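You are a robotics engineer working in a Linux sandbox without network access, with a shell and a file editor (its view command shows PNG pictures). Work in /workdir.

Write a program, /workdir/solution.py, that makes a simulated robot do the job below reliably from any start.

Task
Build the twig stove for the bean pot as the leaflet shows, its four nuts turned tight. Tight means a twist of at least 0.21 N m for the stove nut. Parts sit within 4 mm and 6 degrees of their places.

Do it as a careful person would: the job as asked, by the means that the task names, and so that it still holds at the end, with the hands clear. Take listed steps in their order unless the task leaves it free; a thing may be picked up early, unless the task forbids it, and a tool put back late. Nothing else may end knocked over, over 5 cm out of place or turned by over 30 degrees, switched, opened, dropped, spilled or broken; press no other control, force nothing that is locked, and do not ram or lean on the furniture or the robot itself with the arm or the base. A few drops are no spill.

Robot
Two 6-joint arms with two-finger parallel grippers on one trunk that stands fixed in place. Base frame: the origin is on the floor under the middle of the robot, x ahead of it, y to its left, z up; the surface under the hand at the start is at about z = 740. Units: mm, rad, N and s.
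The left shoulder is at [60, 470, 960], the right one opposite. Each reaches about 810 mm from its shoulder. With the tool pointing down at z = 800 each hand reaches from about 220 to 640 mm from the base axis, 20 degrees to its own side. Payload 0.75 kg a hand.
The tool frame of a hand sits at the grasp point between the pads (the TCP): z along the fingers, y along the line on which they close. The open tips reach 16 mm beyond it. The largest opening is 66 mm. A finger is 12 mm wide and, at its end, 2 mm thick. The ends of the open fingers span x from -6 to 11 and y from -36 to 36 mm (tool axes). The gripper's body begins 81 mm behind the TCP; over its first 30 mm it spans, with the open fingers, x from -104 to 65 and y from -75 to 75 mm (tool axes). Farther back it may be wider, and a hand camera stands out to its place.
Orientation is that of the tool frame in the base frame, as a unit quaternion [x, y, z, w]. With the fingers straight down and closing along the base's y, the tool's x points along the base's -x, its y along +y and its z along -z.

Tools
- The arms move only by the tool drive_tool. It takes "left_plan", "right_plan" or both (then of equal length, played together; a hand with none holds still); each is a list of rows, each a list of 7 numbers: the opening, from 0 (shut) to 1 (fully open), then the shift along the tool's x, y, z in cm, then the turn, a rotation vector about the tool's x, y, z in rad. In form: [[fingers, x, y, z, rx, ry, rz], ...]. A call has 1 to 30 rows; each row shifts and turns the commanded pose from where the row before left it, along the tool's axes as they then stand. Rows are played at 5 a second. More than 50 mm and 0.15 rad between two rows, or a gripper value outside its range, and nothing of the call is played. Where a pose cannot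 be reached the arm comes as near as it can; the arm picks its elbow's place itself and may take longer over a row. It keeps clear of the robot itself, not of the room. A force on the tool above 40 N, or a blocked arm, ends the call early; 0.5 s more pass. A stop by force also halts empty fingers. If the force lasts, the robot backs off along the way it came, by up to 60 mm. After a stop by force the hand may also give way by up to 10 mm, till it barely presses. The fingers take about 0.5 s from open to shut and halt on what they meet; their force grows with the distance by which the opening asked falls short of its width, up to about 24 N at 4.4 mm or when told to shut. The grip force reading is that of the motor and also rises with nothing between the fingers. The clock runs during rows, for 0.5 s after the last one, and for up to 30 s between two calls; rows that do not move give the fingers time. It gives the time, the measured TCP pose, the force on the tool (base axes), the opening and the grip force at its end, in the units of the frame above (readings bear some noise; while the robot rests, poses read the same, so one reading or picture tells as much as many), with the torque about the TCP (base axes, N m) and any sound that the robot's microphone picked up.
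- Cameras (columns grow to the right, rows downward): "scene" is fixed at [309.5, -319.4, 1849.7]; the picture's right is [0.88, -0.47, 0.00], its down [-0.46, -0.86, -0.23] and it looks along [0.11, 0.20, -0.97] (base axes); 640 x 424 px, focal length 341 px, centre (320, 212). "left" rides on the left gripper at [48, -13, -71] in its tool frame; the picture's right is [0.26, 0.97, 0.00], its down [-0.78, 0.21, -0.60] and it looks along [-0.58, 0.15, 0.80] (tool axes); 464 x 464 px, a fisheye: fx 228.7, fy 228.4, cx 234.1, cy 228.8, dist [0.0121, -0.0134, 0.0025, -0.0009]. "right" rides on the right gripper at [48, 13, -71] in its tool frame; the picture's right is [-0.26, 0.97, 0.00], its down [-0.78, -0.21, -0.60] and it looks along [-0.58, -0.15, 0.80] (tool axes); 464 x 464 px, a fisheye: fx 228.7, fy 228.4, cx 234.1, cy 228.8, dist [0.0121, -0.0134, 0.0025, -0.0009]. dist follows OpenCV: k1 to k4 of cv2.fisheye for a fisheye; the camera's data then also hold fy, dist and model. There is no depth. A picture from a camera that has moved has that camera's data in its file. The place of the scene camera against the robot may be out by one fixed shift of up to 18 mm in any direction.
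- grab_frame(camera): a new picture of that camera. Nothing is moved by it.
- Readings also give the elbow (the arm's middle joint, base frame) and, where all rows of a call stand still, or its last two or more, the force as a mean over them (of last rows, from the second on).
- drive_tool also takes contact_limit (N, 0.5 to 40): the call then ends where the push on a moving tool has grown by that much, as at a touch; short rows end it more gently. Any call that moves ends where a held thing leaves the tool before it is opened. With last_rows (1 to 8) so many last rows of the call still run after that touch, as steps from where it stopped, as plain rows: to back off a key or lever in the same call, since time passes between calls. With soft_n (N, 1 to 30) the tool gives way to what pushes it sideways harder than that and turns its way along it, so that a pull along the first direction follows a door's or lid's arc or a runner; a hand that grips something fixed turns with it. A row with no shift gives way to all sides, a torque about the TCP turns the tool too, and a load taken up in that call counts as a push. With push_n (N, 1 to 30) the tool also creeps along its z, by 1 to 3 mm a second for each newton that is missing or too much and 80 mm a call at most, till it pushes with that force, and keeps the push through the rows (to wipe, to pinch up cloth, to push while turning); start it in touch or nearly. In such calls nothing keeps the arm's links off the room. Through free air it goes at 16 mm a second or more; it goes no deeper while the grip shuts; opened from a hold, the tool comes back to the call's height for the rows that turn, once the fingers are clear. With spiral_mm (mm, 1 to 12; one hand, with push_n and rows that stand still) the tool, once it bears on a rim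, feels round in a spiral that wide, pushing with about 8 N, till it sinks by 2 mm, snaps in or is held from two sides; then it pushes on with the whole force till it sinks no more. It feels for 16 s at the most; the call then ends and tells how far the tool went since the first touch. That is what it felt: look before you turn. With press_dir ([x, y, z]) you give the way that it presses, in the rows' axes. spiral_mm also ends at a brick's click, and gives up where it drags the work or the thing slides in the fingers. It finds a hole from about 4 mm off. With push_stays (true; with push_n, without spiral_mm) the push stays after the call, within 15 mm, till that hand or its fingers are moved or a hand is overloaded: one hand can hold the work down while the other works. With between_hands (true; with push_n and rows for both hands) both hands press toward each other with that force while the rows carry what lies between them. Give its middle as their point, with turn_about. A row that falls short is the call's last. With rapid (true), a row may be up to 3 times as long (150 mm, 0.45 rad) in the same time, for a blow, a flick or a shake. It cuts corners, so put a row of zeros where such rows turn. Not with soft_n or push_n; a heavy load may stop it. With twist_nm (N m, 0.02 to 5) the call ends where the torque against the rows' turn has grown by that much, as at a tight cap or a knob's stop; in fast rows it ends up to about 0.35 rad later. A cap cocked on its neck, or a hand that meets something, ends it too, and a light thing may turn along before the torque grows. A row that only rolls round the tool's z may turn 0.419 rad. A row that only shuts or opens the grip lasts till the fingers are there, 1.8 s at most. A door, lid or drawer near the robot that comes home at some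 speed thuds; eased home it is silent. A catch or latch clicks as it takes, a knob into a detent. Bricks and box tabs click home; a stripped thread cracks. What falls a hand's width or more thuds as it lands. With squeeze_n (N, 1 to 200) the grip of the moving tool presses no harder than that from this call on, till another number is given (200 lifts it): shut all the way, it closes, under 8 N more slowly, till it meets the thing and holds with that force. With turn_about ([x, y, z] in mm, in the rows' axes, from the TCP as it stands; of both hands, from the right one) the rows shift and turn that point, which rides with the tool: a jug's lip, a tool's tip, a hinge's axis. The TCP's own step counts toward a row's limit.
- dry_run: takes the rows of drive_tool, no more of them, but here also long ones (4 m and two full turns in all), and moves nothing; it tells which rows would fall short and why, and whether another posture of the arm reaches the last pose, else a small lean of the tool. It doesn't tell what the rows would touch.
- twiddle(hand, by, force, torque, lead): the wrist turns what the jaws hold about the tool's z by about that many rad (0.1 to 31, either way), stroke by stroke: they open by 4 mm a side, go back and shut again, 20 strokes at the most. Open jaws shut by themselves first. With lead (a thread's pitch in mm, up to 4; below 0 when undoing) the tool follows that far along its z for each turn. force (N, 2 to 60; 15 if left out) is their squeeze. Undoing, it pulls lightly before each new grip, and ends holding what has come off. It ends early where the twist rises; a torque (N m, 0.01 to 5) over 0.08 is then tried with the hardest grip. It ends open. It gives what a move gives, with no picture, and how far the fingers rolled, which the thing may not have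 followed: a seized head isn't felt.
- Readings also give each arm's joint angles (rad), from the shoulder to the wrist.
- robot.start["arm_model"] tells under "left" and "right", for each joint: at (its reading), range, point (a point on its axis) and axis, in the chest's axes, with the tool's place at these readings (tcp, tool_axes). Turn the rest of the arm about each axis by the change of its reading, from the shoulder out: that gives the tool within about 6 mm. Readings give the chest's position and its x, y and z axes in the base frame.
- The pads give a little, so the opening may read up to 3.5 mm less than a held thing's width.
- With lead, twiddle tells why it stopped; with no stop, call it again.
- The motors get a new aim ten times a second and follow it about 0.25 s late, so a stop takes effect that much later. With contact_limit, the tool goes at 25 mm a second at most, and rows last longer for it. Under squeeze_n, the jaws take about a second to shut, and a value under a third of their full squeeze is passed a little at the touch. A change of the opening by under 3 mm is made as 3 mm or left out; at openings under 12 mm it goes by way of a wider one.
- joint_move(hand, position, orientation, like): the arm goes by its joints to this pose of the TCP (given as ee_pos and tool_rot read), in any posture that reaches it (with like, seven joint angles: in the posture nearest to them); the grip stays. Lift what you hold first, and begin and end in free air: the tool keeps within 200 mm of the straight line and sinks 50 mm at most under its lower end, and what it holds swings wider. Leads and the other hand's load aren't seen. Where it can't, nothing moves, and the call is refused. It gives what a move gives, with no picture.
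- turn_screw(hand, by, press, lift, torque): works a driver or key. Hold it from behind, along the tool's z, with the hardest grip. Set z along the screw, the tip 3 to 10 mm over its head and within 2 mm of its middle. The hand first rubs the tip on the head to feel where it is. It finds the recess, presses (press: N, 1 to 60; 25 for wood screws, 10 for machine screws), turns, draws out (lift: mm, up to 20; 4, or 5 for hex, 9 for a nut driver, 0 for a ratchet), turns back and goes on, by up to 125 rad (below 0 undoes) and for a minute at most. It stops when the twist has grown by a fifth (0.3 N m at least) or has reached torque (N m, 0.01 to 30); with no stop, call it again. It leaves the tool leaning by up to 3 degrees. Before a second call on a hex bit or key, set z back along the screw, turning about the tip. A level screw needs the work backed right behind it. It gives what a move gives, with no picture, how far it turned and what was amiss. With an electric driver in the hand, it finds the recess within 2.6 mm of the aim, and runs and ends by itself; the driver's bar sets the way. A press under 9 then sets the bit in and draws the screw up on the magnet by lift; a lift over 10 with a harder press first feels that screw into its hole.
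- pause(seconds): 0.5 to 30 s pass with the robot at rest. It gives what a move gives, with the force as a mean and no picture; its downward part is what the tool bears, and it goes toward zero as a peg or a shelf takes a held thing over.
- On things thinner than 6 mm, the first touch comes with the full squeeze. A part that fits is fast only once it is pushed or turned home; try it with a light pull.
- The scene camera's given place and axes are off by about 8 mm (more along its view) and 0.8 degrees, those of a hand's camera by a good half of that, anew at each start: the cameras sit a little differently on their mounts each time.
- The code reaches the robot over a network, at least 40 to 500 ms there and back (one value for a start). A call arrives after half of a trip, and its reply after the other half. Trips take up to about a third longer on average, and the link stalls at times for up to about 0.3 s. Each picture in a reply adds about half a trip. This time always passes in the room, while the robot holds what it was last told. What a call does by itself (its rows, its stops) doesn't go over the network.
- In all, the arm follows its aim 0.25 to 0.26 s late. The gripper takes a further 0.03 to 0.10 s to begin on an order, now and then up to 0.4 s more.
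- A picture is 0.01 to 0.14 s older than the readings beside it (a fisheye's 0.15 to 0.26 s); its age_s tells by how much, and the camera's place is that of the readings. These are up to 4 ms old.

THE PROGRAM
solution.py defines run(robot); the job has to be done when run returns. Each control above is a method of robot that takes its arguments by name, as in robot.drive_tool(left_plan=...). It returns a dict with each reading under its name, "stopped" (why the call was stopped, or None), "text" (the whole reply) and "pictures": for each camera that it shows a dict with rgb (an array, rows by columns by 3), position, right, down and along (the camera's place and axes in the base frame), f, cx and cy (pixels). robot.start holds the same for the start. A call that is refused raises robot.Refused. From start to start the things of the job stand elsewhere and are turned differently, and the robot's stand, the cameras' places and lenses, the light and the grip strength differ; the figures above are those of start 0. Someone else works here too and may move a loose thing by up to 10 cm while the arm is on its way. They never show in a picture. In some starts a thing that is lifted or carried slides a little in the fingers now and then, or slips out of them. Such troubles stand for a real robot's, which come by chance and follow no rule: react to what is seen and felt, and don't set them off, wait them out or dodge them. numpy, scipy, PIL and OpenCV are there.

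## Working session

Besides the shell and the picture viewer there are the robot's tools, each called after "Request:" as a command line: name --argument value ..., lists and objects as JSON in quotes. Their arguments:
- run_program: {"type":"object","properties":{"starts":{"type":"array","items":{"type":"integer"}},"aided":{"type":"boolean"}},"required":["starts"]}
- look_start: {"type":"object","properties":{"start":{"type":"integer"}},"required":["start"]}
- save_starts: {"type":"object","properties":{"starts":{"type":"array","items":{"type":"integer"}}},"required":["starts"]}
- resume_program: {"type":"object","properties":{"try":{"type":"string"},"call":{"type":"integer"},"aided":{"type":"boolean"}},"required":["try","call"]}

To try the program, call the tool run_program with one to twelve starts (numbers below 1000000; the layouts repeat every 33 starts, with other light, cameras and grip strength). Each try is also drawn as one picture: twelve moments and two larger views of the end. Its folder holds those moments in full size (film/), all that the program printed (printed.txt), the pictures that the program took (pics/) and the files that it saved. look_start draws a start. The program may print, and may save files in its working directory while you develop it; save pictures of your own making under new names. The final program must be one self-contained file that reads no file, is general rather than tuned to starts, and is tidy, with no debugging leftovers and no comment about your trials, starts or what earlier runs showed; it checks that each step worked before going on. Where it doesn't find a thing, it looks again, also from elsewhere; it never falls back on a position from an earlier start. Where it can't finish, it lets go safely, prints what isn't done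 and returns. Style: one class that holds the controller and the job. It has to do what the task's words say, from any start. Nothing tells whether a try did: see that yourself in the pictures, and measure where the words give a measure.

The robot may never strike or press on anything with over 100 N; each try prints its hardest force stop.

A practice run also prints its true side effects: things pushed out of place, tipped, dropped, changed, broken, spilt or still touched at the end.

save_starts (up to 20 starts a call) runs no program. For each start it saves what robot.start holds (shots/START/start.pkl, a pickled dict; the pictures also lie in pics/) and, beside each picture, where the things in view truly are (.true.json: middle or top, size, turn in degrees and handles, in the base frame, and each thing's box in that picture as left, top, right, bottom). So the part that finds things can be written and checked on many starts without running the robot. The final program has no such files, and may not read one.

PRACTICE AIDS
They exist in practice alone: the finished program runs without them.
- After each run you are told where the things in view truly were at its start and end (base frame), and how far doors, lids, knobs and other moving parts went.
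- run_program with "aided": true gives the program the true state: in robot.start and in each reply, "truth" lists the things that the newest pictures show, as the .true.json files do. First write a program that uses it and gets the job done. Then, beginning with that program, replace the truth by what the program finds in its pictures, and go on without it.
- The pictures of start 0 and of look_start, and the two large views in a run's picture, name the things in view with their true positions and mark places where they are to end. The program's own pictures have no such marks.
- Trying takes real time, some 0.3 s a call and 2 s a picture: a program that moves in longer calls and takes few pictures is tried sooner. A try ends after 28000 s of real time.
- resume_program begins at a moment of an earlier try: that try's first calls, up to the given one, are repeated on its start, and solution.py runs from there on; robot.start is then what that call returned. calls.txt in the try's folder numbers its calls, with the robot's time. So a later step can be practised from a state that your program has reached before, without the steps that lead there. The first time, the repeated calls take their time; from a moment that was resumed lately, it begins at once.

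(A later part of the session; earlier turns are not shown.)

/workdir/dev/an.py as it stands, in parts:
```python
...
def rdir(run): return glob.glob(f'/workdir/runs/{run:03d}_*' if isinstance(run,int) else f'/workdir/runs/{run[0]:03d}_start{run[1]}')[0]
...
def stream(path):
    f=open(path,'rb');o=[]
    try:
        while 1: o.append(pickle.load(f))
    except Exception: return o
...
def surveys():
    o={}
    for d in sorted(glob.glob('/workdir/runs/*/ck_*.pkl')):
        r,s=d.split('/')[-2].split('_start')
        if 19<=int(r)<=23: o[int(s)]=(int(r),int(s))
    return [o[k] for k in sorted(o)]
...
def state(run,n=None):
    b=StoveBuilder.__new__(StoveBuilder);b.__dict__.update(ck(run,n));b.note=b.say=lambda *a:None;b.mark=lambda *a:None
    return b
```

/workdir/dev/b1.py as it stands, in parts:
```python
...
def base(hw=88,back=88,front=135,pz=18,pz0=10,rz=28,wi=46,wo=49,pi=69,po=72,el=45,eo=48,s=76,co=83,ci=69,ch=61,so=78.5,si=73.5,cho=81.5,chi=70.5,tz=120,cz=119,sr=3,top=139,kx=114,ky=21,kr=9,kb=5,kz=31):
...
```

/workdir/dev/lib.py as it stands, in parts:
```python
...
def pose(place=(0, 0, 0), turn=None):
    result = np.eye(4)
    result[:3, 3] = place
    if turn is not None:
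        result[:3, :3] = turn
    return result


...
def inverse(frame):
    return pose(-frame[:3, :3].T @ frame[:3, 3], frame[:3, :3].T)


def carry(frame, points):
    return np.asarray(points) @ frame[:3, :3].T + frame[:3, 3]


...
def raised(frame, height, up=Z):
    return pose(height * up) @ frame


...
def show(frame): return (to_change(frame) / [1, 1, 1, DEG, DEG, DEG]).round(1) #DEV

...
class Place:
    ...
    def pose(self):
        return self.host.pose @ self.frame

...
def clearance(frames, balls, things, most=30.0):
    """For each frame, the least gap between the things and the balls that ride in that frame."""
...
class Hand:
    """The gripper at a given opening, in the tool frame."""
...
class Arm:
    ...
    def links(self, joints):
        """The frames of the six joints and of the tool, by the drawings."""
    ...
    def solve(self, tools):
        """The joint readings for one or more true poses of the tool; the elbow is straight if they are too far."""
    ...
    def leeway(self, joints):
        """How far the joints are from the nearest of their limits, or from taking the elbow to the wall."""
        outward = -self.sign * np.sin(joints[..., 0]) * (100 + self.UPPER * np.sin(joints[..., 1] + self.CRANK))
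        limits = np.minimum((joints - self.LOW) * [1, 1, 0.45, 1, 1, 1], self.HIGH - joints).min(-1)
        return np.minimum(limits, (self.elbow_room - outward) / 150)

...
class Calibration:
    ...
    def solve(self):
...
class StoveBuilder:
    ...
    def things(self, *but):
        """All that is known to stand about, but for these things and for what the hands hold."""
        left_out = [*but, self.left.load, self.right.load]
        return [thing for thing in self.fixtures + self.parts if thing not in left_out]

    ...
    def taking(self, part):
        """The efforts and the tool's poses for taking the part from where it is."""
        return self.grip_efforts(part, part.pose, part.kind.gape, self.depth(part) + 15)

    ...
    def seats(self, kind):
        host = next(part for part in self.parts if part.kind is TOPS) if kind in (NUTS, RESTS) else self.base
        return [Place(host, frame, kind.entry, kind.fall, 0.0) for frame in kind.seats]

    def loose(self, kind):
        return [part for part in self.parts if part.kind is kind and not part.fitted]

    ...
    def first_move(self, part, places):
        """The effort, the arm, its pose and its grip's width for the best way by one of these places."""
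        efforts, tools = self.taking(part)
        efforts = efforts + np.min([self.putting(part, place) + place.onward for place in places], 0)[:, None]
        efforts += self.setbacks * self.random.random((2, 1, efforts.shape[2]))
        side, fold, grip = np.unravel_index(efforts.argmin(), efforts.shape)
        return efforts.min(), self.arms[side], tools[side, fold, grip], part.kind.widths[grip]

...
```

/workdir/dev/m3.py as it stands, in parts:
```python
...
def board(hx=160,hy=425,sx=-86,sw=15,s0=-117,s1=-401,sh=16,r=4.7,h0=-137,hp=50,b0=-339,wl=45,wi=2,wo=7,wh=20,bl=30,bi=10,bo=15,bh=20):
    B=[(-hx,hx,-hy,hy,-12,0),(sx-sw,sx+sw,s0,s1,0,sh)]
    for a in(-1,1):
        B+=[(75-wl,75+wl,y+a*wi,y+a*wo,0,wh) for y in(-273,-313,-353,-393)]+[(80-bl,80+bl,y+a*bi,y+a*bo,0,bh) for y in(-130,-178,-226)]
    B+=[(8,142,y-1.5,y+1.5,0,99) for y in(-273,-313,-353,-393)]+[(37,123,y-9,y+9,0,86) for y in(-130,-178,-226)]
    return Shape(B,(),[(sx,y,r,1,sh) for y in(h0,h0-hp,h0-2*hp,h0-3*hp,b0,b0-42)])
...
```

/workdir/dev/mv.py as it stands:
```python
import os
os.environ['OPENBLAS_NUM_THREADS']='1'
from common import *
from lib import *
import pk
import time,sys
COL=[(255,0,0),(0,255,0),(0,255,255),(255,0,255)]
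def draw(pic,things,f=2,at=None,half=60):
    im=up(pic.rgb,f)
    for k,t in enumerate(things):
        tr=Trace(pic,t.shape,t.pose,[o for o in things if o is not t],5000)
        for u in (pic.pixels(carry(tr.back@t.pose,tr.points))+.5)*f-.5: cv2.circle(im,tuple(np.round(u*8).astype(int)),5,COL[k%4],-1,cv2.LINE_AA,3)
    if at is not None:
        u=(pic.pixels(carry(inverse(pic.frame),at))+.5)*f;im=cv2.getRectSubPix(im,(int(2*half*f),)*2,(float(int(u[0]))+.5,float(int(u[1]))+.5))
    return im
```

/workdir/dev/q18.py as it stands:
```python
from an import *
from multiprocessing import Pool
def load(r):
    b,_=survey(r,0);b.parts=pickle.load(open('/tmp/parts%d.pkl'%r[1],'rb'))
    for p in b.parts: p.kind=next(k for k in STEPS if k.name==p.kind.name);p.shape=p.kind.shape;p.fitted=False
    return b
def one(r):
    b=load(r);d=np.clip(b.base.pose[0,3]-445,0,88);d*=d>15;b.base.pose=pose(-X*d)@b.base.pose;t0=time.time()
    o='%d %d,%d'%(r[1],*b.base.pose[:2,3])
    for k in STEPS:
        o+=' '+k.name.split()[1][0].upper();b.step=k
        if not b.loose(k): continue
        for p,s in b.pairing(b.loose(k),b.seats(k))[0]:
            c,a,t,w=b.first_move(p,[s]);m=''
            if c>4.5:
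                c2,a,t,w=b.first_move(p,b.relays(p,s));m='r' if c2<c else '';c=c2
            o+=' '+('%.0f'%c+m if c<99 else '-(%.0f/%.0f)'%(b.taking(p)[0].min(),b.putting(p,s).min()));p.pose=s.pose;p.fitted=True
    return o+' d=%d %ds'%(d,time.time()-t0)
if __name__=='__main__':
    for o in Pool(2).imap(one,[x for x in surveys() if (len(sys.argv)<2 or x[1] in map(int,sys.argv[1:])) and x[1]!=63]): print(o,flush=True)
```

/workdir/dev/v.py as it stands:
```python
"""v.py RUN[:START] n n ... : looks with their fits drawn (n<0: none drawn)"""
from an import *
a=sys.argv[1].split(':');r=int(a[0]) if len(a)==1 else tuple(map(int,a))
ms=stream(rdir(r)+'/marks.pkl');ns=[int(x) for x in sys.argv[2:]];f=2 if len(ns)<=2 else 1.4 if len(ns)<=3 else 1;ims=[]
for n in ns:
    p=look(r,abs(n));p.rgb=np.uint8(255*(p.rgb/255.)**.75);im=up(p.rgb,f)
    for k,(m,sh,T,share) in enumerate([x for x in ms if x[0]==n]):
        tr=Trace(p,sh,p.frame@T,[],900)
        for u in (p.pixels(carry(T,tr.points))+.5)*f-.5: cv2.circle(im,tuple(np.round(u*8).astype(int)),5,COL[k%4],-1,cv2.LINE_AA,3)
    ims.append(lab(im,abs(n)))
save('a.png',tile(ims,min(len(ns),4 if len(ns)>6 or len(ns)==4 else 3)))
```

```bash
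cd /workdir/dev; grep -v "back \[" ../runs/043_start36/log.txt | tail -40; python v.py 43 528; cat > /tmp/e.py <<'E'
from an import *
for n,k,kw,r in stream(rdir(43)+'/replies.pkl'):
    if n in (527,529):
        s='left'
        print(n,k,{a:(len(b) if a.endswith('plan') else b) for a,b in kw.items()},r.get('time'),r.get(s+'_ee_pos'),r.get(s+'_tool_rot'),r.get(s+'_width'),r.get(s+'_joint angles'),r.get(s+'_ft_force'),r.get('stopped'))
b=state(43)
print(b.board.pose.round(2))
for p in b.loose(NUTS): print(p.pose.round(2),carry(inverse(b.board.pose),p.middle)); c,a,t,w=b.first_move(p,[b.seats(NUTS)[1]]);print(c,(inverse(b.board.pose)@t).round(2))
E
python - < /tmp/e.py
```

```text
[476 896] hold 27.0 0.72 270 0.25 [-0.5 -0.2  0.7  0.1 -1.6  0. ]
[476 896] drift 0.82 1454.62 0.88 [-0.1  0.8  1.6  0.2 -0.2  0. ]
[476 896] in 0 5.88 0.49 [ 0.82  0.1  -0.08]
[476 896] inserted stove nut 0 5.88 0.49
[479 900] drift 0.79 1709.43 1.28 [-0.4  1.   1.2  0.  -0.2  0.4]
[479 900] seated stove nut 0.68 0.94 [ 0.1 -0.8  5.7 -0.5 -1.1 -0.7]
[479 900] CHECKPOINT put stove nut
[479 900] stroke 1.44 right 15 9.93
[482 909] drift 0.71 996.71 0.2 [-0.3 -0.7  0.6  0.  -0.1  0.2]
[482 909] seated stove nut 0.82 0.78 [ 0.5  0.2  6.   1.   0.1 -0. ]
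[483 911] settle [1.41 0.1  2.73]
[484 912] settle [-1.55  0.83 -1.08]
[485 913] settle [0.09 1.15 3.73]
[486 914] settle [-0.11  0.44  1.33]
[487 917] stroked 0 14 25.9 [ 0.1  -0.13  0.04]
[489 925] stroked 0 14 25.8 [ 0.38 -0.14  0.06]
[491 932] stroked 0 14 25.9 [ 0.23 -0.37  0.04]
[493 939] stroked 0 14 26.2 [ 0.28 -0.16  0.04]
[495 946] stroked 0 14 26.6 [ 0.22 -0.05  0.1 ]
[497 953] stroked 0 14 26.7 [ 0.33 -0.08  0.07]
[499 960] stroked 0 14 26.9 [ 0.31 -0.29  0.08]
[501 967] stroked 0 14 26.9 [ 0.36 -0.05  0.08]
[503 974] stroked 0 14 26.9 [ 0.39 -0.12  0.08]
[505 981] stroked 0 14 26.4 [ 0.33 -0.12  0.02]
[507 988] stroked 0 14 25.9 [ 0.43 -0.11  0.07]
[509 995] stroked 0 14 25.9 [ 0.37 -0.26  0.08]
[511 1002] stroked 0 14 26.2 [ 0.25 -0.14  0.06]
[513 1009] stroked 0 14 26.2 [ 0.13 -0.03  0.05]
[515 1016] stroked 0 14 26.6 [ 0.35 -0.2   0.04]
[517 1023] stroked 0 14 26.7 [ 0.31 -0.19  0.05]
[519 1030] TEXT stopped in row 10 (right hand): the torque grew by the amount asked; the commanded pose is now the measured one
[519 1030] stroked 1 9 25.9 [-0.12  0.14 -0.21]
[522 1037] TEXT stopped in row 9 (right hand): the torque grew by the amount asked; the commanded pose is now the measured one
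[522 1037] stroked 2 2 25.9 [ 0.06 -0.11 -0.21]
[526 1043] drift 0.73 973.05 0.76 [ 0.5 -0.7  1.1 -0.1 -0.3  0.2]
[526 1043] seated stove nut 0.84 1.82 [-0.   0.3 -0.7  0.9 -0.3  0. ]
[526 1043] CHECKPOINT fitted
[526 1043] stove nut 0.64 left
[528 1046] again stove nut 0.71 310.0 2.29 [ 3.5 -2.1  2.6  0.4 -0.2 -0.6]
[529 1049] TEXT stops so far: 1, the hardest at 40 N / stopped in row 8 (left hand): the force on the tool passed its limit at 40 N (the readings are from after the stop); the commanded pose is now the measured one
527 drive_tool {'left_plan': 10} 1045.9 [295.5, 391.3, 782.9] [-0.346, 0.934, -0.026, -0.082] 45.0 [0.216, 0.211, 0.0, 2.417, 0.225, 0.637, 0.737] [2.2, 0.4, 2.4] None
529 drive_tool {'left_plan': 8} 1048.7 [297.9, 390.5, 766.5] [-0.329, 0.94, -0.027, -0.08] 44.2 [0.218, 0.274, 0.0, 2.412, 0.243, 0.576, 0.681] [-2.2, 1.4, 9.7] stopped in row 8 (left hand): the force on the tool passed its limit at 40 N (the readings are from after the stop); the commanded pose is now the measured one
[[  1.    -0.    -0.   384.19]
 [  0.     1.    -0.   -58.66]
 [  0.     0.     1.   751.45]
 [  0.     0.     0.     1.  ]]
[[  1.     0.    -0.01 296.6 ]
 [ -0.     1.    -0.01 396.49]
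 [  0.01   0.01   1.   739.38]
 [  0.     0.     0.     1.  ]] [-86.9  455.23  -4.92]
0.6365540421850931 [[ -0.78  -0.61  -0.13 -82.35]
 [ -0.61   0.79  -0.1  458.71]
 [  0.16   0.    -0.99   8.77]
 [  0.     0.     0.     1.  ]]
```

View /workdir/view/a.png

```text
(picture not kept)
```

```bash
cd /workdir/dev; cat > /tmp/e.py <<'E'
from an import *
M=dict(stream(rdir(43)+'/moves.pkl'));a=Arm('left')
for m in (429,525,527,529):
    c,j,l=M[m][0][:3]
    print(m,(a.links(j)[-1][:3,3]-a.links(c-a.sag(j)-l)[-1][:3,3]).round(1),((j-c+a.sag(j)+l)*1000).round())
E
python - < /tmp/e.py
```

```text
429 [ 3.7 -0.2 24.6] [  3. -41.   8.  -5. -21.  -2.]
525 [-7.  -1.7  0.8] [  6. -36.  34. -21. -17.  -3.]
527 [ -0.1 -10.   -3. ] [-19.   7.   8. -51. -33.  16.]
529 [-0.3 -8.3  5.9] [-10. -27.  12. -56.  -5.  52.]
```

```bash
cd /workdir/dev; cat > /tmp/e.py <<'E'
from q18 import *
for s,k in ((45,BARS),(60,BARS),(42,NUTS),(51,RESTS),(51,NUTS),(53,RESTS),(49,RESTS),(44,RESTS)):
    r=[x for x in surveys() if x[1]==s][0];b=load(r)
    print(s,'board',b.board.pose[:2,3].round(),'base',show(inverse(b.board.pose)@b.base.pose))
    for p in b.loose(k):
        e=b.taking(p)[0].min()
        near=[(t.kind.name if t.kind else i,round(clearance(p.pose[None],p.shape.balls,[t])[0])) for i,t in enumerate(b.things(p)) if clearance(p.pose[None],p.shape.balls,[t])[0]<25]
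        print('   ',k.name,carry(inverse(b.board.pose),p.middle).round(),p.pose[:3,2].round(2),p.pose[:3,0].round(2),round(e,1),near)
E
python - < /tmp/e.py; ls ../shots | head -50 | tr '\n' ' '; cat v.py
```

```text
45 board [377. -55.] base [60.4 -0.3  0.4 -0.1 -0.   0. ]
    twig bar [-139. -474.   -6.] [-0.26  0.96 -0.13] [-0.96 -0.26  0.03] inf [(0, -3), (2, 24)]
60 board [384. -56.] base [60.2  0.   0.4 -0.   0.  -0. ]
    twig bar [-147. -389.    7.] [-0.2  -0.98  0.  ] [ 0.98 -0.2  -0.02] inf [(0, 13), (1, 22), (2, 0)]
42 board [ 484. -106.] base [60.1  0.3  0.   0.  -0.   0. ]
    stove nut [-70. 256.   8.] [-0.03  0.03  1.  ] [1.   0.   0.03] 0.2 [(0, 12), (2, 1)]
    stove nut [-173.   39.   -2.] [-0.4   0.02  0.91] [-0.24 -0.97 -0.08] 0.1 [(0, 0), (2, 0)]
    stove nut [-114.   80.    8.] [-0.03  0.03  1.  ] [1.   0.   0.03] 0.3 [(0, 12), (2, 0)]
    stove nut [-153.  439.    2.] [-0.03  1.   -0.07] [-1.   -0.03 -0.01] 0.1 [(0, 0), (2, 6)]
51 board [483. -63.] base [-60.7   9.3  -3.6  -0.1  -3.7  -1.7]
    pot rest [  -9. -112.   22.] [ 0.04 -0.06  1.  ] [ 0.96 -0.28 -0.06] 0.2 [(0, 12), (2, -1), (3, 23)]
    pot rest [106.  -6.  23.] [-0.01  0.    1.  ] [ 1.   -0.05  0.01] 0.6 [(0, 13), (2, 1)]
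    pot rest [  35. -437.   11.] [-0.01  0.01  1.  ] [ 1.   -0.    0.01] 0.0 [(0, 2), (2, 4)]
    pot rest [-160. -284.   24.] [0.02 0.01 1.  ] [ 1.   -0.08 -0.02] 0.0 [(0, 13), (2, 1)]
51 board [483. -63.] base [-60.7   9.3  -3.6  -0.1  -3.7  -1.7]
    stove nut [-118.  205.    8.] [-0.02  0.02  1.  ] [ 1.   -0.    0.02] 0.3 [(0, 12), (2, 0)]
    stove nut [-61. 271.   8.] [-0.03  0.01  1.  ] [1.   0.   0.03] 0.2 [(0, 12), (2, 0), ('stove top', 21)]
    stove nut [-177.  352.    1.] [-1.    0.04 -0.  ] [-0.04 -1.   -0.01] 0.2 [(0, -1), (2, 9)]
    stove nut [-63. 341.   8.] [-0.05 -0.01  1.  ] [1.   0.01 0.05] 0.2 [(0, 12), (2, 0), ('stove top', 23)]
53 board [480. -17.] base [60.3  0.4  0.2  0.1  0.2  0.1]
    pot rest [  83. -451.   10.] [0.01 0.   1.  ] [ 1.    0.   -0.01] 0.0 [(0, 0), (2, 18)]
    pot rest [-166. -256.   12.] [ 0. -0.  1.] [ 1.    0.07 -0.  ] 0.0 [(0, 2), (2, 3)]
    pot rest [-102.    6.   23.] [0.01 0.02 1.  ] [ 1.    0.   -0.01] 0.0 [(0, 13), (2, 1), (3, 19)]
    pot rest [-156. -183.   25.] [0.01 0.   1.  ] [ 1.    0.   -0.01] 0.0 [(0, 15), (2, 2)]
49 board [427. -63.] base [60.1  0.1  0.4  0.1  0.  -0. ]
    pot rest [ 191. -177.   -3.] [ 0.99 -0.17 -0.  ] [ 0.17  0.98 -0.04] 3.3 [(0, -1), (2, 9)]
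    pot rest [ -32. -172.   21.] [ 0.   -0.01  1.  ] [ 1.   -0.02 -0.  ] 0.0 [(0, 10), (2, -2)]
    pot rest [-120. -232.   23.] [-0. -0.  1.] [ 1.   -0.01  0.  ] 0.0 [(0, 11), (2, 0)]
    pot rest [-169. -375.   10.] [0. 0. 1.] [ 1.    0.01 -0.  ] 0.0 [(0, -3), (2, 1), ('twig bar', 17)]
44 board [382.   4.] base [60.   0.3  0.4  0.   0.1 -0. ]
    pot rest [-151.    3.   23.] [0. 0. 1.] [ 0.99 -0.13 -0.  ] 0.0 [(0, 12), (2, 0)]
    pot rest [-132. -459.   10.] [ 0.02 -0.02  1.  ] [ 1.   -0.01 -0.02] 0.0 [(0, 0)]
    pot rest [-119.  -72.   22.] [0.01 0.01 1.  ] [ 1.    0.   -0.01] 0.0 [(0, 11), (2, -1)]
    pot rest [  23. -463.   -1.] [-0.1  -0.99  0.04] [ 0.99 -0.1  -0.03] 0.2 [(0, 2), (2, 15)]
0 1 10 11 12 13 14 15 16 17 18 19 2 20 21 22 23 24 25 26 27 28 29 3 30 31 32 33 34 4 5 6 66 7 8 9 """v.py RUN[:START] n n ... : looks with their fits drawn (n<0: none drawn)"""
from an import *
a=sys.argv[1].split(':');r=int(a[0]) if len(a)==1 else tuple(map(int,a))
ms=stream(rdir(r)+'/marks.pkl');ns=[int(x) for x in sys.argv[2:]];f=2 if len(ns)<=2 else 1.4 if len(ns)<=3 else 1;ims=[]
for n in ns:
    p=look(r,abs(n));p.rgb=np.uint8(255*(p.rgb/255.)**.75);im=up(p.rgb,f)
    for k,(m,sh,T,share) in enumerate([x for x in ms if x[0]==n]):
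        tr=Trace(p,sh,p.frame@T,[],900)
        for u in (p.pixels(carry(T,tr.points))+.5)*f-.5: cv2.circle(im,tuple(np.round(u*8).astype(int)),5,COL[k%4],-1,cv2.LINE_AA,3)
    ims.append(lab(im,abs(n)))
save('a.png',tile(ims,min(len(ns),4 if len(ns)>6 or len(ns)==4 else 3)))
```

```bash
cd /workdir/dev; cat > /tmp/e.py <<'E'
from q18 import *
for s,k in ((45,BARS),(60,BARS)):
    r=[x for x in surveys() if x[1]==s][0];b=load(r);p=b.loose(k)[0];a=b.right
    if s==45: p.pose=raised(p.pose,3)
    print(s,p.middle)
    for f in k.folds:
      for g,w in zip(k.grips,k.widths):
        t=p.pose@f@g
        if t[2,2]<-.6:
            balls=Hand(min(w+20,66)).balls(1);balls[:, 3] += np.minimum(0.06 * (17 - balls[:, 2]), 7)
            print(w,t[:3,2].round(2),a.solve(t).round(2),round(float(a.leeway(a.solve(t))),2),[round(clearance(t[None],balls,[x])[0],1) for x in b.things(p)[:3]])
E
python - < /tmp/e.py
```

```text
45 [ 245.14 -531.37  748.64]
12.2 [-0.48 -0.24 -0.84] [ 0.02  0.46  2.34 -0.34  0.87  0.03] 0.46 [np.float64(-2.6), np.float64(30.0), np.float64(1.7)]
12.2 [-0.62 -0.27 -0.74] [ 0.04  0.57  2.22 -0.32  1.05  0.03] 0.58 [np.float64(-2.7), np.float64(30.0), np.float64(-7.0)]
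12.2 [-0.74 -0.29 -0.61] [ 0.05  0.69  2.1  -0.31  1.23  0.03] 0.5 [np.float64(-22.5), np.float64(30.0), np.float64(-21.8)]
12.2 [ 0.74  0.12 -0.66] [-1.19  0.77  2.99  2.15  1.08  2.28] -1.67 [np.float64(-2.8), np.float64(-63.9), np.float64(11.9)]
12.2 [ 0.62  0.07 -0.78] [-0.85  0.54  3.02  2.43  0.93  2.51] -1.02 [np.float64(-2.8), np.float64(-59.3), np.float64(11.9)]
12.2 [ 0.48  0.02 -0.87] [-0.55  0.3   3.    2.64  0.61  2.72] -0.35 [np.float64(-2.6), np.float64(-51.9), np.float64(11.7)]
57.4 [ 0.17 -0.72 -0.68] [ 0.61  0.52  2.7  -1.31  0.78 -3.09] -0.14 [np.float64(-1.9), np.float64(-42.3), np.float64(-5.2)]
57.4 [ 0.13 -0.59 -0.79] [ 0.46  0.39  2.75 -1.36  0.63  3.06] -0.11 [np.float64(-1.9), np.float64(-33.9), np.float64(2.6)]
57.4 [ 0.09 -0.45 -0.89] [ 0.27  0.27  2.77 -1.34  0.47  2.83] 0.03 [np.float64(-1.7), np.float64(-23.9), np.float64(8.2)]
57.4 [ 0.05 -0.3  -0.95] [ 0.07  0.2   2.76 -1.12  0.32  2.41] 0.02 [np.float64(-1.3), np.float64(-16.5), np.float64(12.5)]
57.4 [ 0.   -0.13 -0.99] [-0.12  0.17  2.72 -0.54  0.24  1.65] -0.06 [np.float64(-0.7), np.float64(-12.1), np.float64(15.4)]
57.4 [-0.04  0.04 -1.  ] [-0.29  0.19  2.66  0.03  0.32  0.93] 0.02 [np.float64(-0.4), np.float64(-10.1), np.float64(18.3)]
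57.4 [-0.09  0.2  -0.98] [-0.43  0.25  2.58  0.28  0.48  0.58] -0.14 [np.float64(-1.0), np.float64(-10.5), np.float64(20.2)]
57.4 [-0.13  0.36 -0.92] [-0.54  0.34  2.5   0.37  0.65  0.4 ] -0.37 [np.float64(-1.4), np.float64(-11.1), np.float64(21.5)]
57.4 [-0.17  0.51 -0.84] [-0.62  0.44  2.4   0.41  0.82  0.29] -0.59 [np.float64(-1.7), np.float64(-9.0), np.float64(21.1)]
57.4 [-0.2   0.65 -0.73] [-0.68  0.55  2.3   0.42  0.98  0.23] -0.79 [np.float64(-1.8), np.float64(-5.6), np.float64(20.9)]
57.4 [-0.23  0.76 -0.61] [-0.73  0.67  2.2   0.43  1.14  0.19] -0.98 [np.float64(-23.7), np.float64(-2.8), np.float64(20.9)]
12.2 [ 0.74  0.12 -0.66] [-1.19  0.77  2.99  2.15  1.08  2.28] -1.67 [np.float64(-2.8), np.float64(-63.9), np.float64(11.9)]
12.2 [ 0.62  0.07 -0.78] [-0.85  0.54  3.02  2.43  0.93  2.51] -1.02 [np.float64(-2.8), np.float64(-59.3), np.float64(11.9)]
12.2 [ 0.48  0.02 -0.87] [-0.55  0.3   3.    2.64  0.61  2.72] -0.35 [np.float64(-2.6), np.float64(-51.9), np.float64(11.7)]
12.2 [ 0.33 -0.03 -0.94] [-0.33  0.17  2.93  2.83  0.26  2.79] -0.13 [np.float64(-2.3), np.float64(-41.8), np.float64(10.9)]
12.2 [ 0.17 -0.08 -0.98] [-0.19  0.14  2.83 -1.62  0.02  1.1 ] -0.28 [np.float64(-1.7), np.float64(-29.5), np.float64(9.8)]
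12.2 [ 0.   -0.13 -0.99] [-0.1   0.18  2.71 -0.53  0.25  0.09] -0.05 [np.float64(-1.2), np.float64(-15.2), np.float64(8.4)]
12.2 [-0.17 -0.18 -0.97] [-0.04  0.25  2.59 -0.42  0.47  0.05] 0.17 [np.float64(-1.9), np.float64(1.8), np.float64(7.1)]
12.2 [-0.33 -0.21 -0.92] [-0.    0.35  2.47 -0.37  0.68  0.04] 0.33 [np.float64(-2.3), np.float64(19.0), np.float64(4.8)]
12.2 [-0.48 -0.24 -0.84] [ 0.02  0.46  2.34 -0.34  0.87  0.03] 0.46 [np.float64(-2.6), np.float64(30.0), np.float64(1.7)]
12.2 [-0.62 -0.27 -0.74] [ 0.04  0.57  2.22 -0.32  1.05  0.03] 0.58 [np.float64(-2.7), np.float64(30.0), np.float64(-7.0)]
12.2 [-0.74 -0.29 -0.61] [ 0.05  0.69  2.1  -0.31  1.23  0.03] 0.5 [np.float64(-22.5), np.float64(30.0), np.float64(-21.8)]
57.4 [-0.23  0.76 -0.61] [-0.72  0.64  2.23  0.44  1.14 -2.95] -0.94 [np.float64(-1.9), np.float64(-4.1), np.float64(21.0)]
57.4 [-0.2   0.65 -0.73] [-0.67  0.53  2.32  0.43  0.98 -2.91] -0.75 [np.float64(-2.0), np.float64(-7.3), np.float64(21.1)]
57.4 [-0.17  0.51 -0.84] [-0.6   0.41  2.42  0.42  0.82 -2.84] -0.54 [np.float64(-1.9), np.float64(-10.3), np.float64(21.3)]
57.4 [-0.13  0.36 -0.92] [-0.51  0.32  2.52  0.38  0.65 -2.74] -0.32 [np.float64(-1.6), np.float64(-10.1), np.float64(20.2)]
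57.4 [-0.09  0.2  -0.98] [-0.4   0.24  2.6   0.29  0.47 -2.55] -0.09 [np.float64(-1.1), np.float64(-11.1), np.float64(18.3)]
57.4 [-0.04  0.04 -1.  ] [-0.26  0.18  2.67  0.04  0.32 -2.18] 0.02 [np.float64(-0.4), np.float64(-10.7), np.float64(15.4)]
57.4 [ 0.   -0.13 -0.99] [-0.08  0.17  2.73 -0.55  0.24 -1.44] -0.06 [np.float64(-0.7), np.float64(-14.0), np.float64(12.3)]
57.4 [ 0.05 -0.3  -0.95] [ 0.12  0.21  2.76 -1.13  0.32 -0.67] 0.02 [np.float64(-1.2), np.float64(-19.4), np.float64(8.6)]
57.4 [ 0.09 -0.45 -0.89] [ 0.31  0.29  2.77 -1.34  0.47 -0.27] 0.03 [np.float64(-1.6), np.float64(-28.5), np.float64(4.0)]
57.4 [ 0.13 -0.59 -0.79] [ 0.49  0.41  2.74 -1.35  0.63 -0.05] 0.06 [np.float64(-1.8), np.float64(-40.0), np.float64(-3.1)]
57.4 [ 0.17 -0.72 -0.68] [ 0.64  0.55  2.69 -1.29  0.77  0.07] 0.11 [np.float64(-9.1), np.float64(-44.3), np.float64(-12.3)]
60 [ 237.34 -444.59  759.69]
12.2 [ 0.47 -0.1  -0.88] [ 0.48  0.23  3.08 -2.67  0.62  0.18] -0.28 [np.float64(12.2), np.float64(-45.1), np.float64(-0.6)]
12.2 [ 0.61 -0.13 -0.78] [ 0.79  0.58  3.12 -2.57  1.05  0.54] -0.32 [np.float64(12.0), np.float64(-68.6), np.float64(-0.7)]
12.2 [ 0.74 -0.16 -0.66] [ 1.24  0.92  3.09 -2.29  1.21  0.95] -0.29 [np.float64(12.1), np.float64(-84.2), np.float64(-0.7)]
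12.2 [-0.76  0.16 -0.63] [-0.04  0.61  2.16  0.05  1.28 -3.05] -0.1 [np.float64(11.9), np.float64(30.0), np.float64(-0.9)]
12.2 [-0.65  0.13 -0.75] [-0.02  0.49  2.27  0.05  1.11 -3.04] -0.09 [np.float64(11.8), np.float64(30.0), np.float64(-0.9)]
12.2 [-0.51  0.1  -0.85] [-0.01  0.37  2.39  0.05  0.94 -3.02] -0.07 [np.float64(12.0), np.float64(30.0), np.float64(-0.8)]
57.4 [ 0.14  0.75 -0.65] [-0.76  0.48  2.64  0.89  0.89 -3.04] -0.84 [np.float64(11.2), np.float64(-37.5), np.float64(-1.6)]
57.4 [ 0.11  0.63 -0.77] [-0.64  0.35  2.7   0.92  0.75 -2.93] -0.52 [np.float64(11.1), np.float64(-26.0), np.float64(-1.7)]
57.4 [ 0.08  0.49 -0.87] [-0.49  0.23  2.75  0.9   0.61 -2.75] -0.2 [np.float64(11.3), np.float64(-24.2), np.float64(-1.5)]
57.4 [ 0.05  0.34 -0.94] [-0.3   0.14  2.77  0.78  0.46 -2.45] 0.03 [np.float64(11.7), np.float64(-22.1), np.float64(-1.2)]
57.4 [ 0.01  0.17 -0.99] [-0.09  0.08  2.77  0.45  0.35 -1.93] 0.03 [np.float64(12.2), np.float64(-19.9), np.float64(-0.6)]
57.4 [-0.02  0.   -1.  ] [ 0.11  0.08  2.74 -0.05  0.35 -1.25] 0.05 [np.float64(12.9), np.float64(-17.6), np.float64(0.1)]
57.4 [-0.06 -0.17 -0.98] [ 0.29  0.13  2.7  -0.4   0.46 -0.75] 0.1 [np.float64(12.2), np.float64(-15.2), np.float64(-0.6)]
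57.4 [-0.09 -0.33 -0.94] [ 0.44  0.21  2.63 -0.56  0.6  -0.47] 0.17 [np.float64(11.8), np.float64(-12.9), np.float64(-1.1)]
57.4 [-0.12 -0.49 -0.86] [ 0.55  0.31  2.56 -0.61  0.76 -0.31] 0.24 [np.float64(11.4), np.float64(-17.2), np.float64(-1.4)]
57.4 [-0.15 -0.63 -0.76] [ 0.64  0.43  2.47 -0.63  0.91 -0.21] 0.33 [np.float64(11.3), np.float64(-16.5), np.float64(-4.3)]
57.4 [-0.17 -0.75 -0.64] [ 0.71  0.56  2.39 -0.63  1.06 -0.15] 0.41 [np.float64(-4.0), np.float64(-16.1), np.float64(-16.6)]
12.2 [-0.76  0.16 -0.63] [-0.04  0.61  2.16  0.05  1.28 -3.05] -0.1 [np.float64(11.9), np.float64(30.0), np.float64(-0.9)]
12.2 [-0.65  0.13 -0.75] [-0.02  0.49  2.27  0.05  1.11 -3.04] -0.09 [np.float64(11.8), np.float64(30.0), np.float64(-0.9)]
12.2 [-0.51  0.1  -0.85] [-0.01  0.37  2.39  0.05  0.94 -3.02] -0.07 [np.float64(12.0), np.float64(30.0), np.float64(-0.8)]
12.2 [-0.36  0.07 -0.93] [ 0.02  0.26  2.51  0.04  0.75 -2.99] -0.04 [np.float64(12.3), np.float64(30.0), np.float64(-0.5)]
12.2 [-0.19  0.04 -0.98] [ 0.05  0.16  2.64  0.02  0.56 -2.94] 0.01 [np.float64(12.8), np.float64(7.2), np.float64(0.0)]
12.2 [-0.02  0.   -1.  ] [ 0.1   0.08  2.76 -0.06  0.34 -2.83] 0.04 [np.float64(13.5), np.float64(-13.4), np.float64(0.7)]
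12.2 [ 0.15 -0.03 -0.99] [ 0.17  0.03  2.88 -0.55  0.12 -2.26] -0.18 [np.float64(13.0), np.float64(-30.0), np.float64(0.3)]
12.2 [ 0.31 -0.07 -0.95] [ 0.29  0.06  2.99 -2.51  0.24 -0.2 ] -0.19 [np.float64(12.5), np.float64(-28.8), np.float64(-0.3)]
12.2 [ 0.47 -0.1  -0.88] [ 0.48  0.23  3.08 -2.67  0.62  0.18] -0.28 [np.float64(12.2), np.float64(-45.1), np.float64(-0.6)]
12.2 [ 0.61 -0.13 -0.78] [ 0.79  0.58  3.12 -2.57  1.05  0.54] -0.32 [np.float64(12.0), np.float64(-68.6), np.float64(-0.7)]
12.2 [ 0.74 -0.16 -0.66] [ 1.24  0.92  3.09 -2.29  1.21  0.95] -0.29 [np.float64(12.1), np.float64(-84.2), np.float64(-0.7)]
57.4 [-0.17 -0.75 -0.64] [ 0.69  0.53  2.41 -0.64  1.06  2.99] -0.04 [np.float64(11.2), np.float64(-17.3), np.float64(-4.0)]
57.4 [-0.15 -0.63 -0.76] [ 0.63  0.4   2.49 -0.64  0.91  2.92] 0.03 [np.float64(11.1), np.float64(-16.8), np.float64(-1.7)]
57.4 [-0.12 -0.49 -0.86] [ 0.53  0.29  2.57 -0.62  0.76  2.82] 0.13 [np.float64(11.3), np.float64(-14.2), np.float64(-1.5)]
57.4 [-0.09 -0.33 -0.94] [ 0.41  0.19  2.65 -0.57  0.6   2.66] 0.15 [np.float64(11.6), np.float64(-13.8), np.float64(-1.2)]
57.4 [-0.06 -0.17 -0.98] [ 0.25  0.12  2.71 -0.41  0.45  2.37] 0.09 [np.float64(12.2), np.float64(-16.4), np.float64(-0.6)]
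57.4 [-0.02  0.   -1.  ] [ 0.07  0.08  2.75 -0.06  0.35  1.85] 0.05 [np.float64(12.9), np.float64(-18.9), np.float64(0.1)]
57.4 [ 0.01  0.17 -0.99] [-0.14  0.09  2.77  0.45  0.35  1.16] 0.03 [np.float64(12.3), np.float64(-21.4), np.float64(-0.6)]
57.4 [ 0.05  0.34 -0.94] [-0.34  0.15  2.77  0.78  0.46  0.65] 0.03 [np.float64(11.8), np.float64(-23.8), np.float64(-1.1)]
57.4 [ 0.08  0.49 -0.87] [-0.52  0.25  2.74  0.89  0.6   0.36] -0.27 [np.float64(11.5), np.float64(-25.9), np.float64(-1.4)]
57.4 [ 0.11  0.63 -0.77] [-0.67  0.38  2.69  0.9   0.75  0.19] -0.59 [np.float64(11.3), np.float64(-31.1), np.float64(-1.5)]
57.4 [ 0.14  0.75 -0.65] [-0.78  0.52  2.62  0.88  0.89  0.09] -0.9 [np.float64(-3.0), np.float64(-45.1), np.float64(-1.4)]
```

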